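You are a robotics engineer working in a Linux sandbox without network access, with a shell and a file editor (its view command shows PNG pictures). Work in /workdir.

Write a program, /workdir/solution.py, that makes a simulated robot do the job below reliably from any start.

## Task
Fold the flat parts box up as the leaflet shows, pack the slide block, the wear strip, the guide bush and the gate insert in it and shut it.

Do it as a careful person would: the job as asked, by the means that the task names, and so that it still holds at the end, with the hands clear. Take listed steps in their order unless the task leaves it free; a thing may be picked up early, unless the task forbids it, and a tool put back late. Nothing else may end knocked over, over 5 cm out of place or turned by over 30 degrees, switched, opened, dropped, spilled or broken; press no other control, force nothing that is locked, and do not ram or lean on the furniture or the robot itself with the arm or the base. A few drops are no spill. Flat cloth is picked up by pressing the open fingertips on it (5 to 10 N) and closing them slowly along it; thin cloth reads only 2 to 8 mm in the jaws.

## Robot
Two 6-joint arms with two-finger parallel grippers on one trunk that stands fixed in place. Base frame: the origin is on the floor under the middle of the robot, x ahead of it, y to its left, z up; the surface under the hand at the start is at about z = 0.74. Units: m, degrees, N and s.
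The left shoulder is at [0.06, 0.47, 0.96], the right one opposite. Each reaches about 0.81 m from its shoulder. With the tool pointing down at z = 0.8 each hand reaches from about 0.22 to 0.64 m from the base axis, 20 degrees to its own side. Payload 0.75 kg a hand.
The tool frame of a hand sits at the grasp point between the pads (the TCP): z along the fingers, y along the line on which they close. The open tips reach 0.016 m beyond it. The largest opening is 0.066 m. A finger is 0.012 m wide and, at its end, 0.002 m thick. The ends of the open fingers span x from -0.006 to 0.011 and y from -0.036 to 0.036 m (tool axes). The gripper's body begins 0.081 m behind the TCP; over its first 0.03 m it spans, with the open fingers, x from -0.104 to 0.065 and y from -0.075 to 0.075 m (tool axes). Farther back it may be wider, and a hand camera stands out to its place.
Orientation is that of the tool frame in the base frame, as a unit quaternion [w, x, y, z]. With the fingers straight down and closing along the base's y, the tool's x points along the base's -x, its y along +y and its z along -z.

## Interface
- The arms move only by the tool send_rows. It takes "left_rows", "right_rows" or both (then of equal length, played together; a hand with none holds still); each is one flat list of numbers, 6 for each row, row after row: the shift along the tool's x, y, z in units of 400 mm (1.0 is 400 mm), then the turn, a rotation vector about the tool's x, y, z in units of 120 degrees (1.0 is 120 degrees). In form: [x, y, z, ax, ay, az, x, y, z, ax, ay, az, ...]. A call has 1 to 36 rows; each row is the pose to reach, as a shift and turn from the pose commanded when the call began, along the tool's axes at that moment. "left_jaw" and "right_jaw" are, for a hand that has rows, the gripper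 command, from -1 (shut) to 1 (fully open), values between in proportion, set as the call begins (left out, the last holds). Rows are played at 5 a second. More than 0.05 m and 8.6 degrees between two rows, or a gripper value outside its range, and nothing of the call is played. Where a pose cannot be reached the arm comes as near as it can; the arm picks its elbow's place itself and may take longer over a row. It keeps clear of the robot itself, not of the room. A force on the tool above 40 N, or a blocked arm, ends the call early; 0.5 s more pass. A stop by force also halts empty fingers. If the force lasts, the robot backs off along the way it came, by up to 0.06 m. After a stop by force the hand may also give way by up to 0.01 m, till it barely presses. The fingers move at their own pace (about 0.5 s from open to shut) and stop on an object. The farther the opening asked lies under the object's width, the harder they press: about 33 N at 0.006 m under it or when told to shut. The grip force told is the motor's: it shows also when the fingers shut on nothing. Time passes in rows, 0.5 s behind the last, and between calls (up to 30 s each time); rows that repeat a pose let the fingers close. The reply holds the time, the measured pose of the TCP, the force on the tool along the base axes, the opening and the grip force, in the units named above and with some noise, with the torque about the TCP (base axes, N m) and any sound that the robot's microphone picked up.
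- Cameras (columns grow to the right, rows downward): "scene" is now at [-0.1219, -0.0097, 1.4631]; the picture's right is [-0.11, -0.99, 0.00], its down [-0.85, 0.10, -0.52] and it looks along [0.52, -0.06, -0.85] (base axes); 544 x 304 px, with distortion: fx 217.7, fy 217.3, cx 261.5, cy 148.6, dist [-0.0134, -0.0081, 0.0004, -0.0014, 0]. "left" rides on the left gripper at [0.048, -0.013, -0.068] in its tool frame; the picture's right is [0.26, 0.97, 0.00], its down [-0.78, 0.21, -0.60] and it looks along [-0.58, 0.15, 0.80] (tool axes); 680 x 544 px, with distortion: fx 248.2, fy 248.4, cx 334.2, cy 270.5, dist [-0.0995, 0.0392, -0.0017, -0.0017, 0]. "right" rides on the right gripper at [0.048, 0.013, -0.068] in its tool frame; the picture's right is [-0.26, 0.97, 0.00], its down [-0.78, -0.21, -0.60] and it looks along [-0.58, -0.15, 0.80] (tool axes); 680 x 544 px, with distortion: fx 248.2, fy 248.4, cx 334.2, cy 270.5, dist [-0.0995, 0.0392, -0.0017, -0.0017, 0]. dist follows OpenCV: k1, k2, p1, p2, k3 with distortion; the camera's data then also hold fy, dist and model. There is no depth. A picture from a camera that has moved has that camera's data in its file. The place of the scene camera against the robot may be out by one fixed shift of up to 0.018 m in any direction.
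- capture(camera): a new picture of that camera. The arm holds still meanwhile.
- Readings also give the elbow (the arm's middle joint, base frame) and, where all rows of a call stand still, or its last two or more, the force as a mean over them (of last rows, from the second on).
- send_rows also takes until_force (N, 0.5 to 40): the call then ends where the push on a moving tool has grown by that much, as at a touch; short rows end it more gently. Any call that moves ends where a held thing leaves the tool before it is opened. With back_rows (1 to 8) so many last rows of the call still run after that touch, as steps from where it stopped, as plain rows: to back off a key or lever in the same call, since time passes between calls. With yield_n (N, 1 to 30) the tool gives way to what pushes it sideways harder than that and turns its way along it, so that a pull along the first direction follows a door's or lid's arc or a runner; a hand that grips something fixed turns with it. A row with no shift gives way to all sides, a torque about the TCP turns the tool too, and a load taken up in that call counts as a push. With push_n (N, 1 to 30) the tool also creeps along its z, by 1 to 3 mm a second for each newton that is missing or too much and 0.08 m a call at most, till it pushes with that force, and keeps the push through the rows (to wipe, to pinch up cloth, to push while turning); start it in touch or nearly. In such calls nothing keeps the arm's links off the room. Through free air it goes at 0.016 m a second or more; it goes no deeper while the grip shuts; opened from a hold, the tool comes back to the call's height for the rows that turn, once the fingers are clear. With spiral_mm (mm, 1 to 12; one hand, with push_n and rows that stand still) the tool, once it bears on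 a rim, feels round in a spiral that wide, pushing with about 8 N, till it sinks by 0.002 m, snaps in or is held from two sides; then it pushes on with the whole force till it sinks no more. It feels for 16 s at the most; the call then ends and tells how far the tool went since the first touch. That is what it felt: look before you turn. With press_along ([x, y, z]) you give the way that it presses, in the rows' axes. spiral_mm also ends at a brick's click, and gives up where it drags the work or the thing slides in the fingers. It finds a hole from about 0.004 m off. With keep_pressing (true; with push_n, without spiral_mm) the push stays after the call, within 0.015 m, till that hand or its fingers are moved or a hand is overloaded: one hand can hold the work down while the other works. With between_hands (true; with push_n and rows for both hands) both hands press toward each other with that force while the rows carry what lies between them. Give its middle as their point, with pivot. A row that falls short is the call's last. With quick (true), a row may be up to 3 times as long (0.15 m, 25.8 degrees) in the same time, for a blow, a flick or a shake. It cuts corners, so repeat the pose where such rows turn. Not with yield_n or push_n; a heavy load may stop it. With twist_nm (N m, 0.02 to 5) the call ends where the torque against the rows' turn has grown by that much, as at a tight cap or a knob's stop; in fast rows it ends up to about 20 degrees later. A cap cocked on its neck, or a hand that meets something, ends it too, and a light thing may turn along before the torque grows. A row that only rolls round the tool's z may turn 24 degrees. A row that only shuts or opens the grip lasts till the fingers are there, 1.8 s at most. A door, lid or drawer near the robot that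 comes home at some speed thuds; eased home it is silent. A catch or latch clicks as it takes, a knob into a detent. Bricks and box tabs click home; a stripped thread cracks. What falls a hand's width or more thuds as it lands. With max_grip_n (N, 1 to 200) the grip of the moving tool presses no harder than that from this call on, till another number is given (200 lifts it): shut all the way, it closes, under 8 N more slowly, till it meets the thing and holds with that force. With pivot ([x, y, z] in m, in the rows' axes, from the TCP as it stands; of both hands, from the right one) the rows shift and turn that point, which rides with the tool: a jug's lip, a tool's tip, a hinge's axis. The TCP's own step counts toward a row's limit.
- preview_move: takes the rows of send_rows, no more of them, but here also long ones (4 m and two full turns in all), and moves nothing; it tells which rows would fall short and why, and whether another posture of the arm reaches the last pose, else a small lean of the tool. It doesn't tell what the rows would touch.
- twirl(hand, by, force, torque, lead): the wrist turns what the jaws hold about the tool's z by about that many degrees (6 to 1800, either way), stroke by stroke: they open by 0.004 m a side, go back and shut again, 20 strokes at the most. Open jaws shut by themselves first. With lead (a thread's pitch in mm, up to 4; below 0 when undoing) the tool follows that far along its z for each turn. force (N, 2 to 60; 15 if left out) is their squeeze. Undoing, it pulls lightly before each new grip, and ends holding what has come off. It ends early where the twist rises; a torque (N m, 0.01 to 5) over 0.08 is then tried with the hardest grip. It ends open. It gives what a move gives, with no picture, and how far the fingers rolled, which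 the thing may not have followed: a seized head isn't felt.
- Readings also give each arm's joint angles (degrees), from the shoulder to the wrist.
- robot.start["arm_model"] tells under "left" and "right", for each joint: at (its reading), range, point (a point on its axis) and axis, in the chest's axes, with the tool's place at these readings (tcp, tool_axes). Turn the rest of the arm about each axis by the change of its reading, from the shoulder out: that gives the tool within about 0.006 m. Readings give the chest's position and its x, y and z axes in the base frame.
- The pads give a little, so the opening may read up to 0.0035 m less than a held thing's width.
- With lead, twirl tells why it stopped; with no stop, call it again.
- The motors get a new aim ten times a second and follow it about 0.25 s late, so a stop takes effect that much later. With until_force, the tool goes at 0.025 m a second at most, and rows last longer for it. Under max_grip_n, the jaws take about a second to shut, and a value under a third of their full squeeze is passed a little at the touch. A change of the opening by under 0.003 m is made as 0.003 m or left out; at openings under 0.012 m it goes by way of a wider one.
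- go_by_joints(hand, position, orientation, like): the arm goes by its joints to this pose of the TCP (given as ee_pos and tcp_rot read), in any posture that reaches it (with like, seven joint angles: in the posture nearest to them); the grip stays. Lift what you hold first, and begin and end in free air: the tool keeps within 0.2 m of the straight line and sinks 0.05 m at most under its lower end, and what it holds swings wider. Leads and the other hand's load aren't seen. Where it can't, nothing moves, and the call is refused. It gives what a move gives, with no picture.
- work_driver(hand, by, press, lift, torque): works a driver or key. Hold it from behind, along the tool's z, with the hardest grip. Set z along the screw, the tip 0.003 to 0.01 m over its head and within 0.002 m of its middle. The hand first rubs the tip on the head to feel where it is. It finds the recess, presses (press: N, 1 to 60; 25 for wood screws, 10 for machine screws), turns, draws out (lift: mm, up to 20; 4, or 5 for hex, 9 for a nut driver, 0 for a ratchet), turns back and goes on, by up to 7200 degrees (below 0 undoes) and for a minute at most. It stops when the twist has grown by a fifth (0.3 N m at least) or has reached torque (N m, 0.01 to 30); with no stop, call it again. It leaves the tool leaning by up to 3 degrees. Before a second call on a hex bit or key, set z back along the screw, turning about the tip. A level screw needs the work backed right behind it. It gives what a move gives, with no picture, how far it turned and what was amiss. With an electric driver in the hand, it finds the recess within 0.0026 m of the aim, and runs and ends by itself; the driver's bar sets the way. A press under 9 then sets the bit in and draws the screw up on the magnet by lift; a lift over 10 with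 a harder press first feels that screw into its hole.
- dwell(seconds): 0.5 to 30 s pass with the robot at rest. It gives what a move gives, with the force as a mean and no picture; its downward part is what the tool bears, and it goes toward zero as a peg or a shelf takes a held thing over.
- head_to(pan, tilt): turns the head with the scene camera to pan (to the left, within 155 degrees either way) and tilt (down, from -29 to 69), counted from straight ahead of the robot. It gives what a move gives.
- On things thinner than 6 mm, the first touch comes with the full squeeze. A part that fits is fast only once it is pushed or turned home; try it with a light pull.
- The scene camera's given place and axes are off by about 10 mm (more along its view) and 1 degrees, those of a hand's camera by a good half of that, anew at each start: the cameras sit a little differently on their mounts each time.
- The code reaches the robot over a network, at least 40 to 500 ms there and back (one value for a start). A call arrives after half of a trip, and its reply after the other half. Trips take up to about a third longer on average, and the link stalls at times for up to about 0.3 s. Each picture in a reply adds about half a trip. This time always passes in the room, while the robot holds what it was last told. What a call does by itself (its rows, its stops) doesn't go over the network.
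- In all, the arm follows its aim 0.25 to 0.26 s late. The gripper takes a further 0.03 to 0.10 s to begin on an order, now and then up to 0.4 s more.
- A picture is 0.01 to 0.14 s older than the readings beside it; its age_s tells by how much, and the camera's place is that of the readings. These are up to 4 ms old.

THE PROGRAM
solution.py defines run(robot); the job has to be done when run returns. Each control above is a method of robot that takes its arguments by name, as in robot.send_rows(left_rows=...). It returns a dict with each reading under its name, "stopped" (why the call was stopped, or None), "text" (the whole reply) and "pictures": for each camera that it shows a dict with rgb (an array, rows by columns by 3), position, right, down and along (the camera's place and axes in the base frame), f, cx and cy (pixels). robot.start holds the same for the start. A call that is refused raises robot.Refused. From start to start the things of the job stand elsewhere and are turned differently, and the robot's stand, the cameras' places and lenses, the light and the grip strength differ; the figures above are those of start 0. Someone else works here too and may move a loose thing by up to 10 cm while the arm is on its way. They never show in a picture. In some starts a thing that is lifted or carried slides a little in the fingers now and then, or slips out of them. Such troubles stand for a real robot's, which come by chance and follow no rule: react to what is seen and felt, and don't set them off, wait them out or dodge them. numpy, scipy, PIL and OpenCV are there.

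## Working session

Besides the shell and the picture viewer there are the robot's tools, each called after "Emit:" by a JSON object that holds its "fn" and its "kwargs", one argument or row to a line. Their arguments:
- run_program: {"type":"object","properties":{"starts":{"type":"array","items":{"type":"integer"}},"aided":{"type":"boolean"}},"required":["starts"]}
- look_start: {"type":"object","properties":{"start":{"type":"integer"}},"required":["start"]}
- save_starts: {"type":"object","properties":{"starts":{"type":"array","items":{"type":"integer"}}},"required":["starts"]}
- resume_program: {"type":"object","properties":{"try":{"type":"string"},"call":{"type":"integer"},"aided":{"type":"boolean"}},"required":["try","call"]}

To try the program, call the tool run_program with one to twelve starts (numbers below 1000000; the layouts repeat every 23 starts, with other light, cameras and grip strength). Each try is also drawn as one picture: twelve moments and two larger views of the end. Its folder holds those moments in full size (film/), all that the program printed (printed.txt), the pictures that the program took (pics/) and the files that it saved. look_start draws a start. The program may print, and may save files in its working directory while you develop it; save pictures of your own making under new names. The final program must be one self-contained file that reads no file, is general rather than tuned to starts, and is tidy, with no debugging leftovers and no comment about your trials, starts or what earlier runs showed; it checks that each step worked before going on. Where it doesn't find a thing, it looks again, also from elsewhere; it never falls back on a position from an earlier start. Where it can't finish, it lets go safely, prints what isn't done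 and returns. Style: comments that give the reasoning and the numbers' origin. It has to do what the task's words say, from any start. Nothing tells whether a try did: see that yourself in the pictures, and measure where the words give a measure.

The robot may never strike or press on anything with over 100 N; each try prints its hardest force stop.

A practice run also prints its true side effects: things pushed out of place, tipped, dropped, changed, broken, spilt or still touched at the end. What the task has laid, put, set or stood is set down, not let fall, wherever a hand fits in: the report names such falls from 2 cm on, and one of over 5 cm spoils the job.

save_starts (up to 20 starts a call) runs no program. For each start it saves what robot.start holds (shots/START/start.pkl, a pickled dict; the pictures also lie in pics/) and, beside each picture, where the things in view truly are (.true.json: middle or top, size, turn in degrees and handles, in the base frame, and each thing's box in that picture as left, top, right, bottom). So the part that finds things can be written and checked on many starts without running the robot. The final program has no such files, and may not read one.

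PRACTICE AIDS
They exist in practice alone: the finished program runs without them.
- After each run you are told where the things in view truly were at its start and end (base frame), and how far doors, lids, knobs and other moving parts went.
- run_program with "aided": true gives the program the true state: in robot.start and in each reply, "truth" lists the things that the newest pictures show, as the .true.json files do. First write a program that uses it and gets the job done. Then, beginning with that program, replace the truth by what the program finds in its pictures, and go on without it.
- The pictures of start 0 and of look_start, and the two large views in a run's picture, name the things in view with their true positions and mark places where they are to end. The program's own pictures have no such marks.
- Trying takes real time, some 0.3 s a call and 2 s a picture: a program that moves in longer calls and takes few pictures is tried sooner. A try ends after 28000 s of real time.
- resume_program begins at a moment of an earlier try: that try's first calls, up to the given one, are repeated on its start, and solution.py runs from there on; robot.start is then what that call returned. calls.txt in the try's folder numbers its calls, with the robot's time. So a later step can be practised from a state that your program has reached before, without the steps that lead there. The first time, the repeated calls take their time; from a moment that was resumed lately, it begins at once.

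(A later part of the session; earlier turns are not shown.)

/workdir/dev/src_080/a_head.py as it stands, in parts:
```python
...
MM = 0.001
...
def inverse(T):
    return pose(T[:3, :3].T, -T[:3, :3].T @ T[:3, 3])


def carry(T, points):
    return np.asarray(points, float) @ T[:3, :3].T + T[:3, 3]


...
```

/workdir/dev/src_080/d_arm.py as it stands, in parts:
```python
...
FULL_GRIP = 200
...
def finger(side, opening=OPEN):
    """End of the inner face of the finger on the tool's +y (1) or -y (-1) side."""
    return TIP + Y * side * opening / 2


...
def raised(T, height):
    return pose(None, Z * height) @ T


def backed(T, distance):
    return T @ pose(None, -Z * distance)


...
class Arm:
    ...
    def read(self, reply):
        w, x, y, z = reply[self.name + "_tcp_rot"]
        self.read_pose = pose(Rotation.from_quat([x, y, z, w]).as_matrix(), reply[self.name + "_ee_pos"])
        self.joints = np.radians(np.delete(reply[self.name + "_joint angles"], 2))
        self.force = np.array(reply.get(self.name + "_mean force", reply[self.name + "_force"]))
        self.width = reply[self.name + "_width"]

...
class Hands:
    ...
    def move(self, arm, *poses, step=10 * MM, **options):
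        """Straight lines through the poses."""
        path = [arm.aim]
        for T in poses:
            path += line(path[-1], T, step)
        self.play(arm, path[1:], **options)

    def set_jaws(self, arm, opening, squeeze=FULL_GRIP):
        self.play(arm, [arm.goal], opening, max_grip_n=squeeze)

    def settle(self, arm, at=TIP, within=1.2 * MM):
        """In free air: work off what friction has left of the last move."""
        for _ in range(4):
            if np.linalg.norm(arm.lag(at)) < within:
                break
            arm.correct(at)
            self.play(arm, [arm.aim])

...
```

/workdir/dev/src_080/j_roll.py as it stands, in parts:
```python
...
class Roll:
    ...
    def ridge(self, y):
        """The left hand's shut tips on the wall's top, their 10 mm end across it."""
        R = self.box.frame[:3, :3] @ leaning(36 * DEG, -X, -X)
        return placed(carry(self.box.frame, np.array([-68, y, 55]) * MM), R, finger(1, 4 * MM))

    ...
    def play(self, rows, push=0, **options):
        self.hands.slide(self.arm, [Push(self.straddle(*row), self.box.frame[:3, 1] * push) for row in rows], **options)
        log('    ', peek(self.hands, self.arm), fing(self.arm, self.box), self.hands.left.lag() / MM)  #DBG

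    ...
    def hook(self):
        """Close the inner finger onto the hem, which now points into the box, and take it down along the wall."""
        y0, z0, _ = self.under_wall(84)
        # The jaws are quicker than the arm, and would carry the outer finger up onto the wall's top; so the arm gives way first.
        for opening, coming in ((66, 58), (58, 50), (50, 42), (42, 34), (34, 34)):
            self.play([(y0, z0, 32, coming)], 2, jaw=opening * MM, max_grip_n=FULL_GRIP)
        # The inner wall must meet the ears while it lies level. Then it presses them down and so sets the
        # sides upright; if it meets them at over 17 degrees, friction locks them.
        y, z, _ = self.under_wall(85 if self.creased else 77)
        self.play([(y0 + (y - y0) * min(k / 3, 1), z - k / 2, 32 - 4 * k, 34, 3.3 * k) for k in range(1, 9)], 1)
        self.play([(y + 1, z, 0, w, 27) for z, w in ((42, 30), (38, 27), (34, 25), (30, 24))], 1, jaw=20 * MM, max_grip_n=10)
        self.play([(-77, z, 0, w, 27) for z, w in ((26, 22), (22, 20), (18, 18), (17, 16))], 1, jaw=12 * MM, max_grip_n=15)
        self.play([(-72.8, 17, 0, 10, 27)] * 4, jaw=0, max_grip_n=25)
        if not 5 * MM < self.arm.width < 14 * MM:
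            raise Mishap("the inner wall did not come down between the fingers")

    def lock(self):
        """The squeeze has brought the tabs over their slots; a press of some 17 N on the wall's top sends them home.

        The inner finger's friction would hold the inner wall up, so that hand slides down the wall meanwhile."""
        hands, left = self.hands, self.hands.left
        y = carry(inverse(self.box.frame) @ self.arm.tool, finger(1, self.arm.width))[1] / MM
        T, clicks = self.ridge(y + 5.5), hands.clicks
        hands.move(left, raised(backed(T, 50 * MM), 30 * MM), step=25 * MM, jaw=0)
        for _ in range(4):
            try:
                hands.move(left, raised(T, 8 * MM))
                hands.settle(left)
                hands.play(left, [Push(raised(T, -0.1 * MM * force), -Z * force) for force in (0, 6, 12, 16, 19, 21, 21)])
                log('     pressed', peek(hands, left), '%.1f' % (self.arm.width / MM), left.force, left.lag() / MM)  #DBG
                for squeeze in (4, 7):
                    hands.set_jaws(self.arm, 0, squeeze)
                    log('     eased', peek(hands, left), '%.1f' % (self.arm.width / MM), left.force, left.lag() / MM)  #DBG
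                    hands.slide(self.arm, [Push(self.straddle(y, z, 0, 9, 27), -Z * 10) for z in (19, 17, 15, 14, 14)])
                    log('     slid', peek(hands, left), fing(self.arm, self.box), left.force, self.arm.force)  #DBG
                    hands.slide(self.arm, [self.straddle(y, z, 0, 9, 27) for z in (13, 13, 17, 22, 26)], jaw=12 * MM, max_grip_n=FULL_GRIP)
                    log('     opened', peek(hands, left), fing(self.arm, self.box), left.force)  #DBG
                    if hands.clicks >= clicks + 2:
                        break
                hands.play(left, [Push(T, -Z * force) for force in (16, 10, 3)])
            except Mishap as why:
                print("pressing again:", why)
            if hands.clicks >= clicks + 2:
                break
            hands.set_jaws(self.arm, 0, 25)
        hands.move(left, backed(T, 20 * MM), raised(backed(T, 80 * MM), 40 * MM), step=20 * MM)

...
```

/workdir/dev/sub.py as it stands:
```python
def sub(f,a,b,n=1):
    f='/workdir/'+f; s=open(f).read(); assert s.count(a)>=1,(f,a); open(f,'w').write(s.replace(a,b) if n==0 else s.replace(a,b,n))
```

```bash
cd /workdir; ls dev; grep -n -A8 'def hook' runs/079_*/solution.py 2>/dev/null | head -12; grep -n -A8 'def hook' dev/src_075/j_roll.py; for s in 69 77 81 87; do echo "== $s"; python3 dev/show.py 80:$s 8 8 -v | grep -B12 -m1 'did not come down' | cut -c1-130; done
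```

```text
armfit.py
base0.py
bench.py
build.sh
dbg.py
deck_rows.pkl
e.py
ev.py
fit0.py
kin.py
last.sh
layouts.py
lib_old.py
load.py
mont.py
old_fold.py
ortho.py
show.py
solution_076.py
src_075
src_076
src_079
src_080
src_exp
sub.py
util0.py
vload.py
x.sh
runs/079_start47/solution.py:1418:    def hook(self):
runs/079_start47/solution.py-1419-        """Close the inner finger onto the hem, which now points into the box, and take it down along the wall."""
runs/079_start47/solution.py-1420-        y0, z0, _ = self.under_wall(84)
runs/079_start47/solution.py-1421-        for opening in (55, 44, 34):
runs/079_start47/solution.py-1422-            self.play([(y0, z0, 32, opening)], 2, jaw=opening * MM, max_grip_n=FULL_GRIP)
runs/079_start47/solution.py-1423-        # The inner wall must meet the ears while it lies level. Then it presses them down and so sets the
runs/079_start47/solution.py-1424-        # sides upright; if it meets them at over 17 degrees, friction locks them.
runs/079_start47/solution.py-1425-        y, z, _ = self.under_wall(85 if self.creased else 77)
runs/079_start47/solution.py-1426-        self.play([(y0 + (y - y0) * min(k / 3, 1), z - k / 2, 32 - 4 * k, 34, 3.3 * k) for k in range(1, 9)], 1)
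--
runs/079_start50/solution.py:1418:    def hook(self):
runs/079_start50/solution.py-1419-        """Close the inner finger onto the hem, which now points into the box, and take it down along the wall."""
62:    def hook(self):
63-        """Close the inner finger onto the hem, which now points into the box, and take it down along the wall."""
64-        # A top that an earlier try has creased brings the hem that much further in; the wall then stays lower.
65-        ahead = max(self.box.folds["top"] / DEG - 6, 0)
66-        y0, z0, _ = self.under_wall(84 - 0.3 * ahead)
67-        for opening in (55, 44, 34):
68-            self.play([(y0, z0, 32, opening)], 2, jaw=opening * MM, max_grip_n=FULL_GRIP)
69-        # The inner wall must meet the ears while it lies level. Then it presses them down and so sets the
70-        # sides upright; if it meets them at over 17 degrees, friction locks them.
== 69
 B[-110.6 33.4] A[-44.6 37.2] w66.1 [4.5 -1. 1. ]
 B[-73.6 51.5] A[-17.3 86.2] w66.1 [3. -4.2 2. ]
 seen 661 fit 0.83 doubt 1.4 err -2 -2 1 LBE-3 | [367.0 -168.1 y-80.0] LS=92 FW=85 RBE=81 LBE=89 RFE=88 LFE=90
 B[-77.5 49.7] A[-21.6 85.1] w66.1 [3.1 -4.4 2. ]
 B[-77.9 49.8] A[-28.5 81.1] w58.5 [3.1 -4.5 2.1]
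 B[-81.3 48.4] A[-37.1 76.2] w52.2 [3.2 -4.4 2.1]
 B[-83.7 47.6] A[-42.9 73.6] w48.4 [3. -4.6 2.4]
 B[-83.6 47.5] A[-42.9 73.5] w48.4 [3. -4.6 2.4]
 B[-87. 46.9] A[-39.9 47.8] w47.2 [3. -4.8 2.4]
 B[-83.3 37.7] A[-37.4 39.6] w45.9 [3. -4.8 2.4]
 B[-76.2 31.6] A[-33.5 34. ] w42.8 [2.9 -4.9 2.5]
 B[-74.6 30.3] A[-32.6 32.6] w42.1 [2.9 -4.9 2.5]
 MISHAP the inner wall did not come down between the fingers
== 77
 B[-109.2 34. ] A[-43.3 37.7] w66.0 [0.6 -6.2 0.8]
 B[-74.5 51.4] A[-18.3 86. ] w66.0 [-0.1 -6.5 0.8]
 seen 550 fit 0.76 doubt 1.8 err -3 -1 -0 LBE-6 | [375.6 -186.7 y-77.0] RS=80 FW=84 RFE=88
 B[-78. 50.8] A[-22.3 86.3] w66.0 [0.3 -6.5 0.9]
 B[-77.9 51.1] A[-28.7 82.7] w58.5 [0.3 -6.5 0.9]
 B[-77.7 50.9] A[-33.6 79.4] w52.5 [0.3 -6.5 1. ]
 B[-81.1 49.8] A[-38.1 77.6] w51.2 [0.2 -6.8 1.1]
 B[-81.3 49.7] A[-38.3 77.5] w51.2 [0.2 -6.8 1.1]
 B[-85.7 46.9] A[-39. 47.5] w46.7 [0.2 -6.8 1. ]
 B[-82.4 37.8] A[-37.2 39.6] w45.2 [0.3 -6.8 1.1]
 B[-75.4 31. ] A[-33.7 33.3] w41.8 [0.2 -6.9 1.2]
 B[-74. 29.4] A[-33.1 31.6] w41.0 [0.2 -6.8 1.1]
 MISHAP the inner wall did not come down between the fingers
== 81
 B[-107.3 34.7] A[-41.5 40. ] w66.0 [1.9 -1.5 0.4]
 B[-71.8 50.6] A[-15.8 85.4] w66.0 [1.8 -3.9 1. ]
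 seen 556 fit 0.80 doubt 1.6 err -2 -1 0 FW+4 WT-5 LBE-4 | [371.7 -171.3 y-80.0] LS=92 FW=81 LBE=89 RFE=87 LFE=89
 B[-78.3 49.1] A[-22.6 84.5] w66.0 [1.9 -4.2 1.2]
 B[-77.7 49.3] A[-28.3 80.7] w58.5 [1.8 -4.4 1.2]
 B[-79.5 48.2] A[-35.9 75.9] w51.7 [1.9 -4.5 1.2]
 B[-81.1 47.4] A[-40.3 73.2] w48.3 [1.9 -4.6 1.3]
 B[-81.1 47.3] A[-40.7 72.9] w47.9 [2. -4.6 1.3]
 B[-86.7 46. ] A[-39.5 47.2] w47.3 [2.1 -4.9 1. ]
 B[-83.8 38. ] A[-36.9 40. ] w46.9 [2.1 -5. 1.1]
 B[-77.4 33.7] A[-32.9 36.1] w44.5 [2. -5.1 1.2]
 B[-75.9 32.7] A[-32.1 34.9] w43.9 [2.1 -5.1 1.2]
 MISHAP the inner wall did not come down between the fingers
== 87
 B[-112.1 31.6] A[-46.3 34.4] w65.9 [-0.4 -7.6 0.1]
 B[-74.7 50.8] A[-18.6 85.3] w65.9 [-0.3 -8. 0.3]
 seen 515 fit 0.82 doubt 1.5 err -5 -0 0 FW+4 LBE-6 | [381.3 -173.2 y-77.0] RS=76 FW=82 LBE=92 RFE=87
 B[-78.3 50. ] A[-22.5 85. ] w65.9 [-0.1 -8.4 0.2]
 B[-78.2 49.5] A[-28.9 80.6] w58.3 [-0.1 -8.4 0.2]
 B[-79.1 50.6] A[-35.6 78.2] w51.5 [-0.1 -8.6 0.2]
 B[-82.5 48.2] A[-42.3 73.9] w47.7 [-0. -8.7 0.3]
 B[-82.7 48.2] A[-42.5 73.8] w47.7 [-0.1 -8.8 0.3]
 B[-83. 49.3] A[-35.8 51.4] w47.3 [0. -8.9 0.4]
 B[-82.9 38.3] A[-36.6 40.4] w46.4 [0.1 -8.9 0.4]
 B[-75.5 32.6] A[-32.3 35.2] w43.3 [0.1 -9. 0.5]
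 B[-74.3 32. ] A[-31.6 34.4] w42.8 [0.1 -9.1 0.5]
 MISHAP the inner wall did not come down between the fingers
```

```bash
cd /workdir; cat > /tmp/p.py <<'EOF'
exec(open('/workdir/dev/sub.py').read())
sub('src/j_roll.py','''        # The jaws are quicker than the arm, and would carry the outer finger up onto the wall's top; so the arm gives way first.
        for opening, coming in ((66, 58), (58, 50), (50, 42), (42, 34), (34, 34)):
            self.play([(y0, z0, 32, coming)], 2, jaw=opening * MM, max_grip_n=FULL_GRIP)
''','''        # The jaws are quicker than the arm, so they tip the wall in and take the hem's edge under the inner finger.
        # On a creased top that would carry the outer finger up and over; there the arm gives way first.
        stages = ((66, 58), (58, 50), (50, 42), (42, 34), (34, 34)) if self.creased else ((55, 55), (44, 44), (34, 34))
        for opening, coming in stages:
            self.play([(y0, z0, 32, coming)], 2, jaw=opening * MM, max_grip_n=FULL_GRIP)
        if self.arm.width > 40 * MM:
            # The inner finger has met that edge end on; 6 degrees more of tilt lift it by 4 mm.
            for tilt, opening in ((33, 56), (38, 56), (38, 56), (38, 44), (38, 34)):
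                self.play([(y0, z0, tilt, opening)], 2, jaw=opening * MM)
''')
sub('src/j_roll.py','''        y = carry(inverse(self.box.frame) @ self.arm.tool, finger(1, self.arm.width))[1] / MM
        T, clicks = self.ridge(y + 5.5), hands.clicks
        hands.move(left, raised(backed(T, 50 * MM), 30 * MM), step=25 * MM, jaw=0)
        for _ in range(4):
            try:
                hands.move(left, raised(T, 8 * MM))
                hands.settle(left)
''','''        T, clicks = self.ridge(self.wall() + 6), hands.clicks
        hands.move(left, raised(backed(T, 50 * MM), 30 * MM), step=25 * MM, jaw=0)
        for _ in range(4):
            try:
                # Each press may shift the box by a few millimetres, and the wall's top is only 8 mm wide.
                y = self.wall()
                T = self.ridge(y + 6)
                hands.move(left, raised(T, 8 * MM))
                hands.settle(left)
''')
sub('src/j_roll.py','''            hands.set_jaws(self.arm, 0, 25)
        hands.move(left, backed''','''            hands.move(left, raised(T, 8 * MM))
            hands.set_jaws(self.arm, 0, 25)
        hands.move(left, backed''')
sub('src/j_roll.py','''    def lock(self):
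''','''    def wall(self):
        """Where the outer finger, and so the wall that it squeezes, stands now."""
        return carry(inverse(self.box.frame) @ self.arm.tool, finger(1, self.arm.width))[1] / MM

    def lock(self):
''')
EOF
python3 /tmp/p.py; cat src/b_box.py src/c_view.py
```

```text
# ---------------------------------------------------------------- the box
# Box axes: origin on the table under the floor's middle, X to the box's right, Y toward the
# lid. The die-cut outline (mm) was measured on rectified pictures of the flat blank.
CARD = 2.8 * MM


def both_sides(points):
    """Whole outline from its right half."""
    return points + [(-x, y) for x, y in points[::-1]]


# name: parent, direction away from the crease, the crease's distance along it, convex pieces
PANELS = {
    "floor": (None, None, 0, [both_sides([(91.4, -71.4), (91.4, 71.4)])]),
    "front": ("floor", -Y, 71.4, [both_sides([(91.8, -120.4), (91.8, -71.4)])]),
    "top": ("front", -Y, 120.4, [both_sides([(87.7, -127.4), (87.7, -120.4)])]),
    "inner": ("top", -Y, 127.4, [both_sides([(84.6, -172.5), (87.7, -127.4)])] + [
        [(s * 34, -175.4), (s * 66, -175.4), (s * 68, -172.5), (s * 32, -172.5)] for s in (1, -1)]),
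    "back": ("floor", Y, 71.4, [both_sides([(91.4, 71.4), (91.4, 120.4)])]),
    "lid": ("back", Y, 120.4, [both_sides([(87, 120.4), (87, 253.2)])]),
    "flap": ("lid", Y, 253.2, [both_sides([(81, 253.2), (71, 294)])]),
}
SIDES = {"right": 1, "left": -1}
for _name, _s in SIDES.items():
    for _panel, _parent, _out, _crease, _outline in (
        ("side", "floor", _s * X, 91.4, [(91.4, -68.1), (140.7, -68.1), (140.7, 68.1), (91.4, 68.1)]),
        ("front ear", _name + " side", -Y, 68,
         [(94.5, -127.2), (128.6, -127.2), (138.8, -107), (138.8, -68), (94.5, -68)]),
        ("back ear", _name + " side", Y, 68,
         [(94.5, 68), (138.8, 68), (138.8, 104.4), (128.8, 124), (94.5, 124)]),
        ("wing", "lid", _s * X, 87,
         [(87, 126), (96, 128.4), (106.4, 136.6), (117.3, 151.3), (127.8, 171), (127.8, 230.3), (87, 246.7)]),
    ):
        PANELS[f"{_name} {_panel}"] = (_parent, _out, _crease, [[(_s * x, y) for x, y in _outline]])
CREASES = list(PANELS)[1:]
SLOTS = [[(s * 31.8, -66.8), (s * 68.3, -66.8), (s * 68.3, -62.3), (s * 31.8, -62.3)] for s in (1, -1)]


def crease_line(name):
    """A point on a crease and its axis in the flat blank; a positive turn folds inward."""
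    _, out, distance, _ = PANELS[name]
    return out * distance * MM + Z * CARD / 2, np.cross(out, Z)


class Box:
    """Where the box stands and how far each crease is folded (radians)."""

    def __init__(self, x, y, yaw, folds=None):
        self.x, self.y, self.yaw = x, y, yaw
        self.folds = dict.fromkeys(CREASES, 0.0)
        self.folds.update(folds or {})

    def changed(self, folds=None, shift=(0, 0, 0)):
        return Box(self.x + shift[0], self.y + shift[1], self.yaw + shift[2], {**self.folds, **(folds or {})})

    @property
    def frame(self):
        return pose(turn(Z * self.yaw), (self.x, self.y, TABLE))

    def bent(self, **degrees):
        return self.changed({name.replace("_", " "): angle * DEG for name, angle in degrees.items()})

    def panel_poses(self):
        """For each panel, the motion that takes flat-blank coordinates to the base frame."""
        poses = {"floor": self.frame}
        for name in CREASES:
            point, axis = crease_line(name)
            poses[name] = poses[PANELS[name][0]] @ about(point, axis * self.folds[name])
        return poses

    def rims(self, panels=PANELS):
        poses = self.panel_poses()
        return np.vstack([carry(poses[name], RIMS[name][0]) for name in panels])


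def blend(a, b, share):
    """A box part of the way from one state to another."""
    return a.changed({n: a.folds[n] + share * (b.folds[n] - a.folds[n]) for n in CREASES},
                     share * np.array([b.x - a.x, b.y - a.y, wrap(b.yaw - a.yaw)]))


def panel_length(name):
    _, out, distance, pieces = PANELS[name]
    return (max(np.dot(corner, out[:2]) for corner in pieces[0]) - distance) * MM


def family(name):
    """A panel and all that hangs on it."""
    return [name] + [n for child in CREASES if PANELS[child][0] == name for n in family(child)]


def anticlockwise(outline):
    P = np.array(outline, float) * MM
    Q = np.roll(P, -1, 0)
    return P if np.sum(P[:, 0] * Q[:, 1] - P[:, 1] * Q[:, 0]) > 0 else P[::-1]


NOTHING, CUT, OUTER, WHITE = range(4)


def prism(name, outline):
    """Planes n.p <= d of a convex piece of card, and what each shows: a face, a fold or a cut edge."""
    P = anticlockwise(outline)
    E = np.roll(P, -1, 0) - P
    N = np.column_stack([E[:, 1], -E[:, 0], 0 * E[:, 0]]) / np.linalg.norm(E, axis=1)[:, None]
    creases = [PANELS[n][1:3] for n in CREASES if name in (n, PANELS[n][0])]
    creased = [any(abs(middle @ out[:2] / MM - distance) < 0.3 for out, distance in creases) for middle in P + E / 2]
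    return np.vstack([Z, -Z, N]), np.r_[CARD, 0, np.sum(N[:, :2] * P, 1)], np.r_[WHITE, OUTER, np.where(creased, OUTER, CUT)]


def rim_points(outlines, spacing=4 * MM):
    """Points on both rims of the cut edges, with the edge's direction."""
    points, directions = [], []
    for outline in outlines:
        P = anticlockwise(outline)
        for a, b in zip(P, np.roll(P, -1, 0)):
            n = max(1, int(np.linalg.norm(b - a) / spacing))
            for z in (CARD, 0):
                points += [np.r_[a + (b - a) * (k + 0.5) / n, z] for k in range(n)]
                directions += [np.r_[unit(b - a), 0]] * n
    return np.array(points), np.array(directions)


PRISMS = [(name, *prism(name, piece)) for name in PANELS for piece in PANELS[name][3]]
RIMS = {name: rim_points(PANELS[name][3] + (SLOTS if name == "floor" else [])) for name in PANELS}


def cast_rays(poses, origin, rays):
    """What each ray from the origin meets first on the box, and how far away."""
    kind = np.full(len(rays), NOTHING)
    depth = np.full(len(rays), np.inf)
    for name, normals, offsets, kinds in PRISMS:
        T = poses[name]
        o, d = T[:3, :3].T @ (origin - T[:3, 3]), rays @ T[:3, :3]
        rate = d @ normals.T
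        rate[np.abs(rate) < 1e-9] = 1e-9
        t = (offsets - normals @ o) / rate
        entries = np.where(rate < 0, t, -np.inf)
        entry, leave = entries.max(1), np.where(rate > 0, t, np.inf).min(1)
        hit = (entry < leave) & (entry > 0) & (entry < depth)
        # The outside is white too, but it looks so only where it faces the ceiling's light.
        face = np.where((kinds == OUTER) & (normals @ T[2, :3] > 0.3), WHITE, kinds)[entries.argmax(1)]
        if name == "floor":
            at = (o + d * np.where(hit, entry, 0)[:, None]) / MM
            (x0, y0), _, (x1, y1), _ = SLOTS[0]
            face[(np.abs(at[:, 0]) > x0) & (np.abs(at[:, 0]) < x1) & (at[:, 1] > y0) & (at[:, 1] < y1)] = CUT
        kind[hit], depth[hit] = face[hit], entry[hit]
    return kind, depth


# ---------------------------------------------------------------- pictures
class View:
    """One picture with its lens and its camera's pose (x right, y down, z along)."""

    def __init__(self, picture):
        self.rgb = np.asarray(picture["rgb"])
        self.focal = np.array([picture["f"], picture.get("fy", picture["f"])])
        self.centre = np.array([picture["cx"], picture["cy"]])
        self.dist = np.array(picture.get("dist", np.zeros(5)), float)
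        R = np.column_stack([picture["right"], picture["down"], picture["along"]])
        self.camera = pose(Rotation.from_matrix(R).as_matrix(), picture["position"])
        smooth = cv2.GaussianBlur(self.rgb.astype(np.float32), (0, 0), 0.7)
        # The robot is black: wide dark patches hide the scene and their borders are no card edges.
        brightness = smooth.max(2)
        dark = (brightness < 0.36 * np.percentile(brightness, 92)).astype(np.uint8)
        dark = cv2.morphologyEx(dark, cv2.MORPH_OPEN, np.ones((9, 9), np.uint8))
        self.hidden = cv2.dilate(dark, np.ones((7, 7), np.uint8)) > 0
        # White card in the shade is darker than the wood, but it is bluer under any light. So its outline is
        # sought in the blue that exceeds the wood's share; the card's brown cut edge has none of that either.
        red, blue = smooth[..., 0], smooth[..., 2]
        self.pale = np.maximum(blue - np.percentile((blue / (red + 1))[~self.hidden], 8) * red, -4)
        self.log_pale = {width: cv2.GaussianBlur(np.log(self.pale + 10) / 2, (0, 0), width / 2) for width in (2, 4)}

    def distort(self, xy):
        k1, k2, p1, p2, k3 = self.dist
        x, y = xy[..., 0], xy[..., 1]
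        r2 = x * x + y * y
        gain = 1 + r2 * (k1 + r2 * (k2 + r2 * k3))
        return np.stack([x * gain + 2 * p1 * x * y + p2 * (r2 + 2 * x * x),
                         y * gain + 2 * p2 * x * y + p1 * (r2 + 2 * y * y)], -1)

    def project(self, points, camera=None):
        """Pixels of base-frame points; points behind the camera land far outside the picture."""
        camera = self.camera if camera is None else camera
        c = (np.asarray(points, float) - camera[:3, 3]) @ camera[:3, :3]
        xy = np.clip(c[..., :2] / np.maximum(c[..., 2:], 1e-4), -4, 4)
        return np.where(c[..., 2:] > 1e-4, self.distort(xy) * self.focal + self.centre, -1e4)

    def rays(self, pixels, camera=None):
        camera = self.camera if camera is None else camera
        aim = (np.asarray(pixels, float) - self.centre) / self.focal
        xy = aim.copy()
        for _ in range(25):
            xy += 0.6 * (aim - self.distort(xy))
        d = np.concatenate([xy, np.ones_like(xy[..., :1])], -1)
        return d / np.linalg.norm(d, axis=-1, keepdims=True) @ camera[:3, :3].T

    def shows(self, pixels, border=3):
        """Which pixels lie in the picture and are not covered by the robot."""
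        h, w = self.hidden.shape
        u, v = pixels[..., 0], pixels[..., 1]
        inside = (u >= border) & (v >= border) & (u < w - 1 - border) & (v < h - 1 - border)
        return inside & ~self.hidden[np.clip(v + 0.5, 0, h - 1).astype(int), np.clip(u + 0.5, 0, w - 1).astype(int)]

    def sample(self, image, pixels):
        return map_coordinates(image, [pixels[..., 1], pixels[..., 0]], order=1, mode="nearest")


class Outline:
    """The borders of the white face that a view should show for a supposed box."""

    def __init__(self, view, box, camera=None, panels=PANELS):
        self.view = view
        camera = view.camera if camera is None else camera
        poses = box.panel_poses()
        self.panel = np.concatenate([[list(PANELS).index(name)] * len(RIMS[name][0]) for name in panels])
        self.local = np.vstack([RIMS[name][0] for name in panels])
        self.points = points = np.vstack([carry(poses[name], RIMS[name][0]) for name in panels])
        along = np.vstack([RIMS[name][1] @ poses[name][:3, :3].T for name in panels])
        self.pixels = view.project(points, camera)
        tangent = view.project(points + along * 0.2 * MM, camera) - self.pixels
        self.normals = tangent[:, ::-1] * [1, -1] / (np.linalg.norm(tangent, axis=1)[:, None] + 1e-9)
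        self.range = np.linalg.norm(points - camera[:3, 3], axis=1)
        self.keep(view.shows(self.pixels))
        beside = np.vstack([self.pixels - 0.4 * self.normals, self.pixels + 0.4 * self.normals])
        kind, depth = cast_rays(poses, camera[:3, 3], view.rays(beside, camera))
        kind, depth = kind.reshape(2, -1), depth.reshape(2, -1)
        self.normals[kind[1] == WHITE] *= -1
        self.keep((kind.max(0) == WHITE) & (kind.min(0) <= CUT) & (depth.min(0) > self.range - 3 * MM))

    def keep(self, chosen):
        for field in ("panel", "local", "points", "pixels", "normals", "range"):
            setattr(self, field, getattr(self, field)[chosen])

    def predicted(self, poses, camera):
        T = np.array([poses[name] for name in PANELS])[self.panel]
        return self.view.project(np.einsum("nij,nj->ni", T[:, :3, :3], self.local) + T[:, :3, 3], camera)

    def snap(self, reach):
        """Move each point along its normal to the best bright-to-dark step within reach pixels."""
        steps = np.arange(-reach - 1.5, reach + 1.6, 0.5)
        lines = self.pixels[:, None] + steps[:, None] * self.normals[:, None]
        aside = (self.normals[:, ::-1] * [1, -1])[:, None]
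        level = sum(self.view.sample(self.view.pale, lines + k * aside) for k in (-1, 0, 1)) / 3
        drop = level[:, :-4] - level[:, 4:]
        contrast = drop / (level[:, :-4] + 10)
        merit = drop * np.exp(-0.5 * (steps[2:-2] / (reach + 1)) ** 2) * self.view.shows(lines[:, 2:-2], 1)
        peak = (drop[:, 1:-1] >= drop[:, :-2]) & (drop[:, 1:-1] >= drop[:, 2:])
        best = np.where(peak, merit[:, 1:-1], -1).argmax(1) + 1
        rows = np.arange(len(best))
        a, b, c = (drop[rows, best + k] for k in (-1, 0, 1))
        self.offset = steps[best + 2] + 0.25 * np.clip((a - c) / np.minimum(a - 2 * b + c, -1e-6), -1, 1)
        self.found = (contrast[rows, best] > 0.09) & (merit[rows, best] > 0) & peak[rows, best - 1]
        self.targets = self.pixels + self.offset[:, None] * self.normals

    def misfit(self, poses, camera):
        return np.sum((self.predicted(poses, camera) - self.targets) * self.normals, 1) * self.found
```

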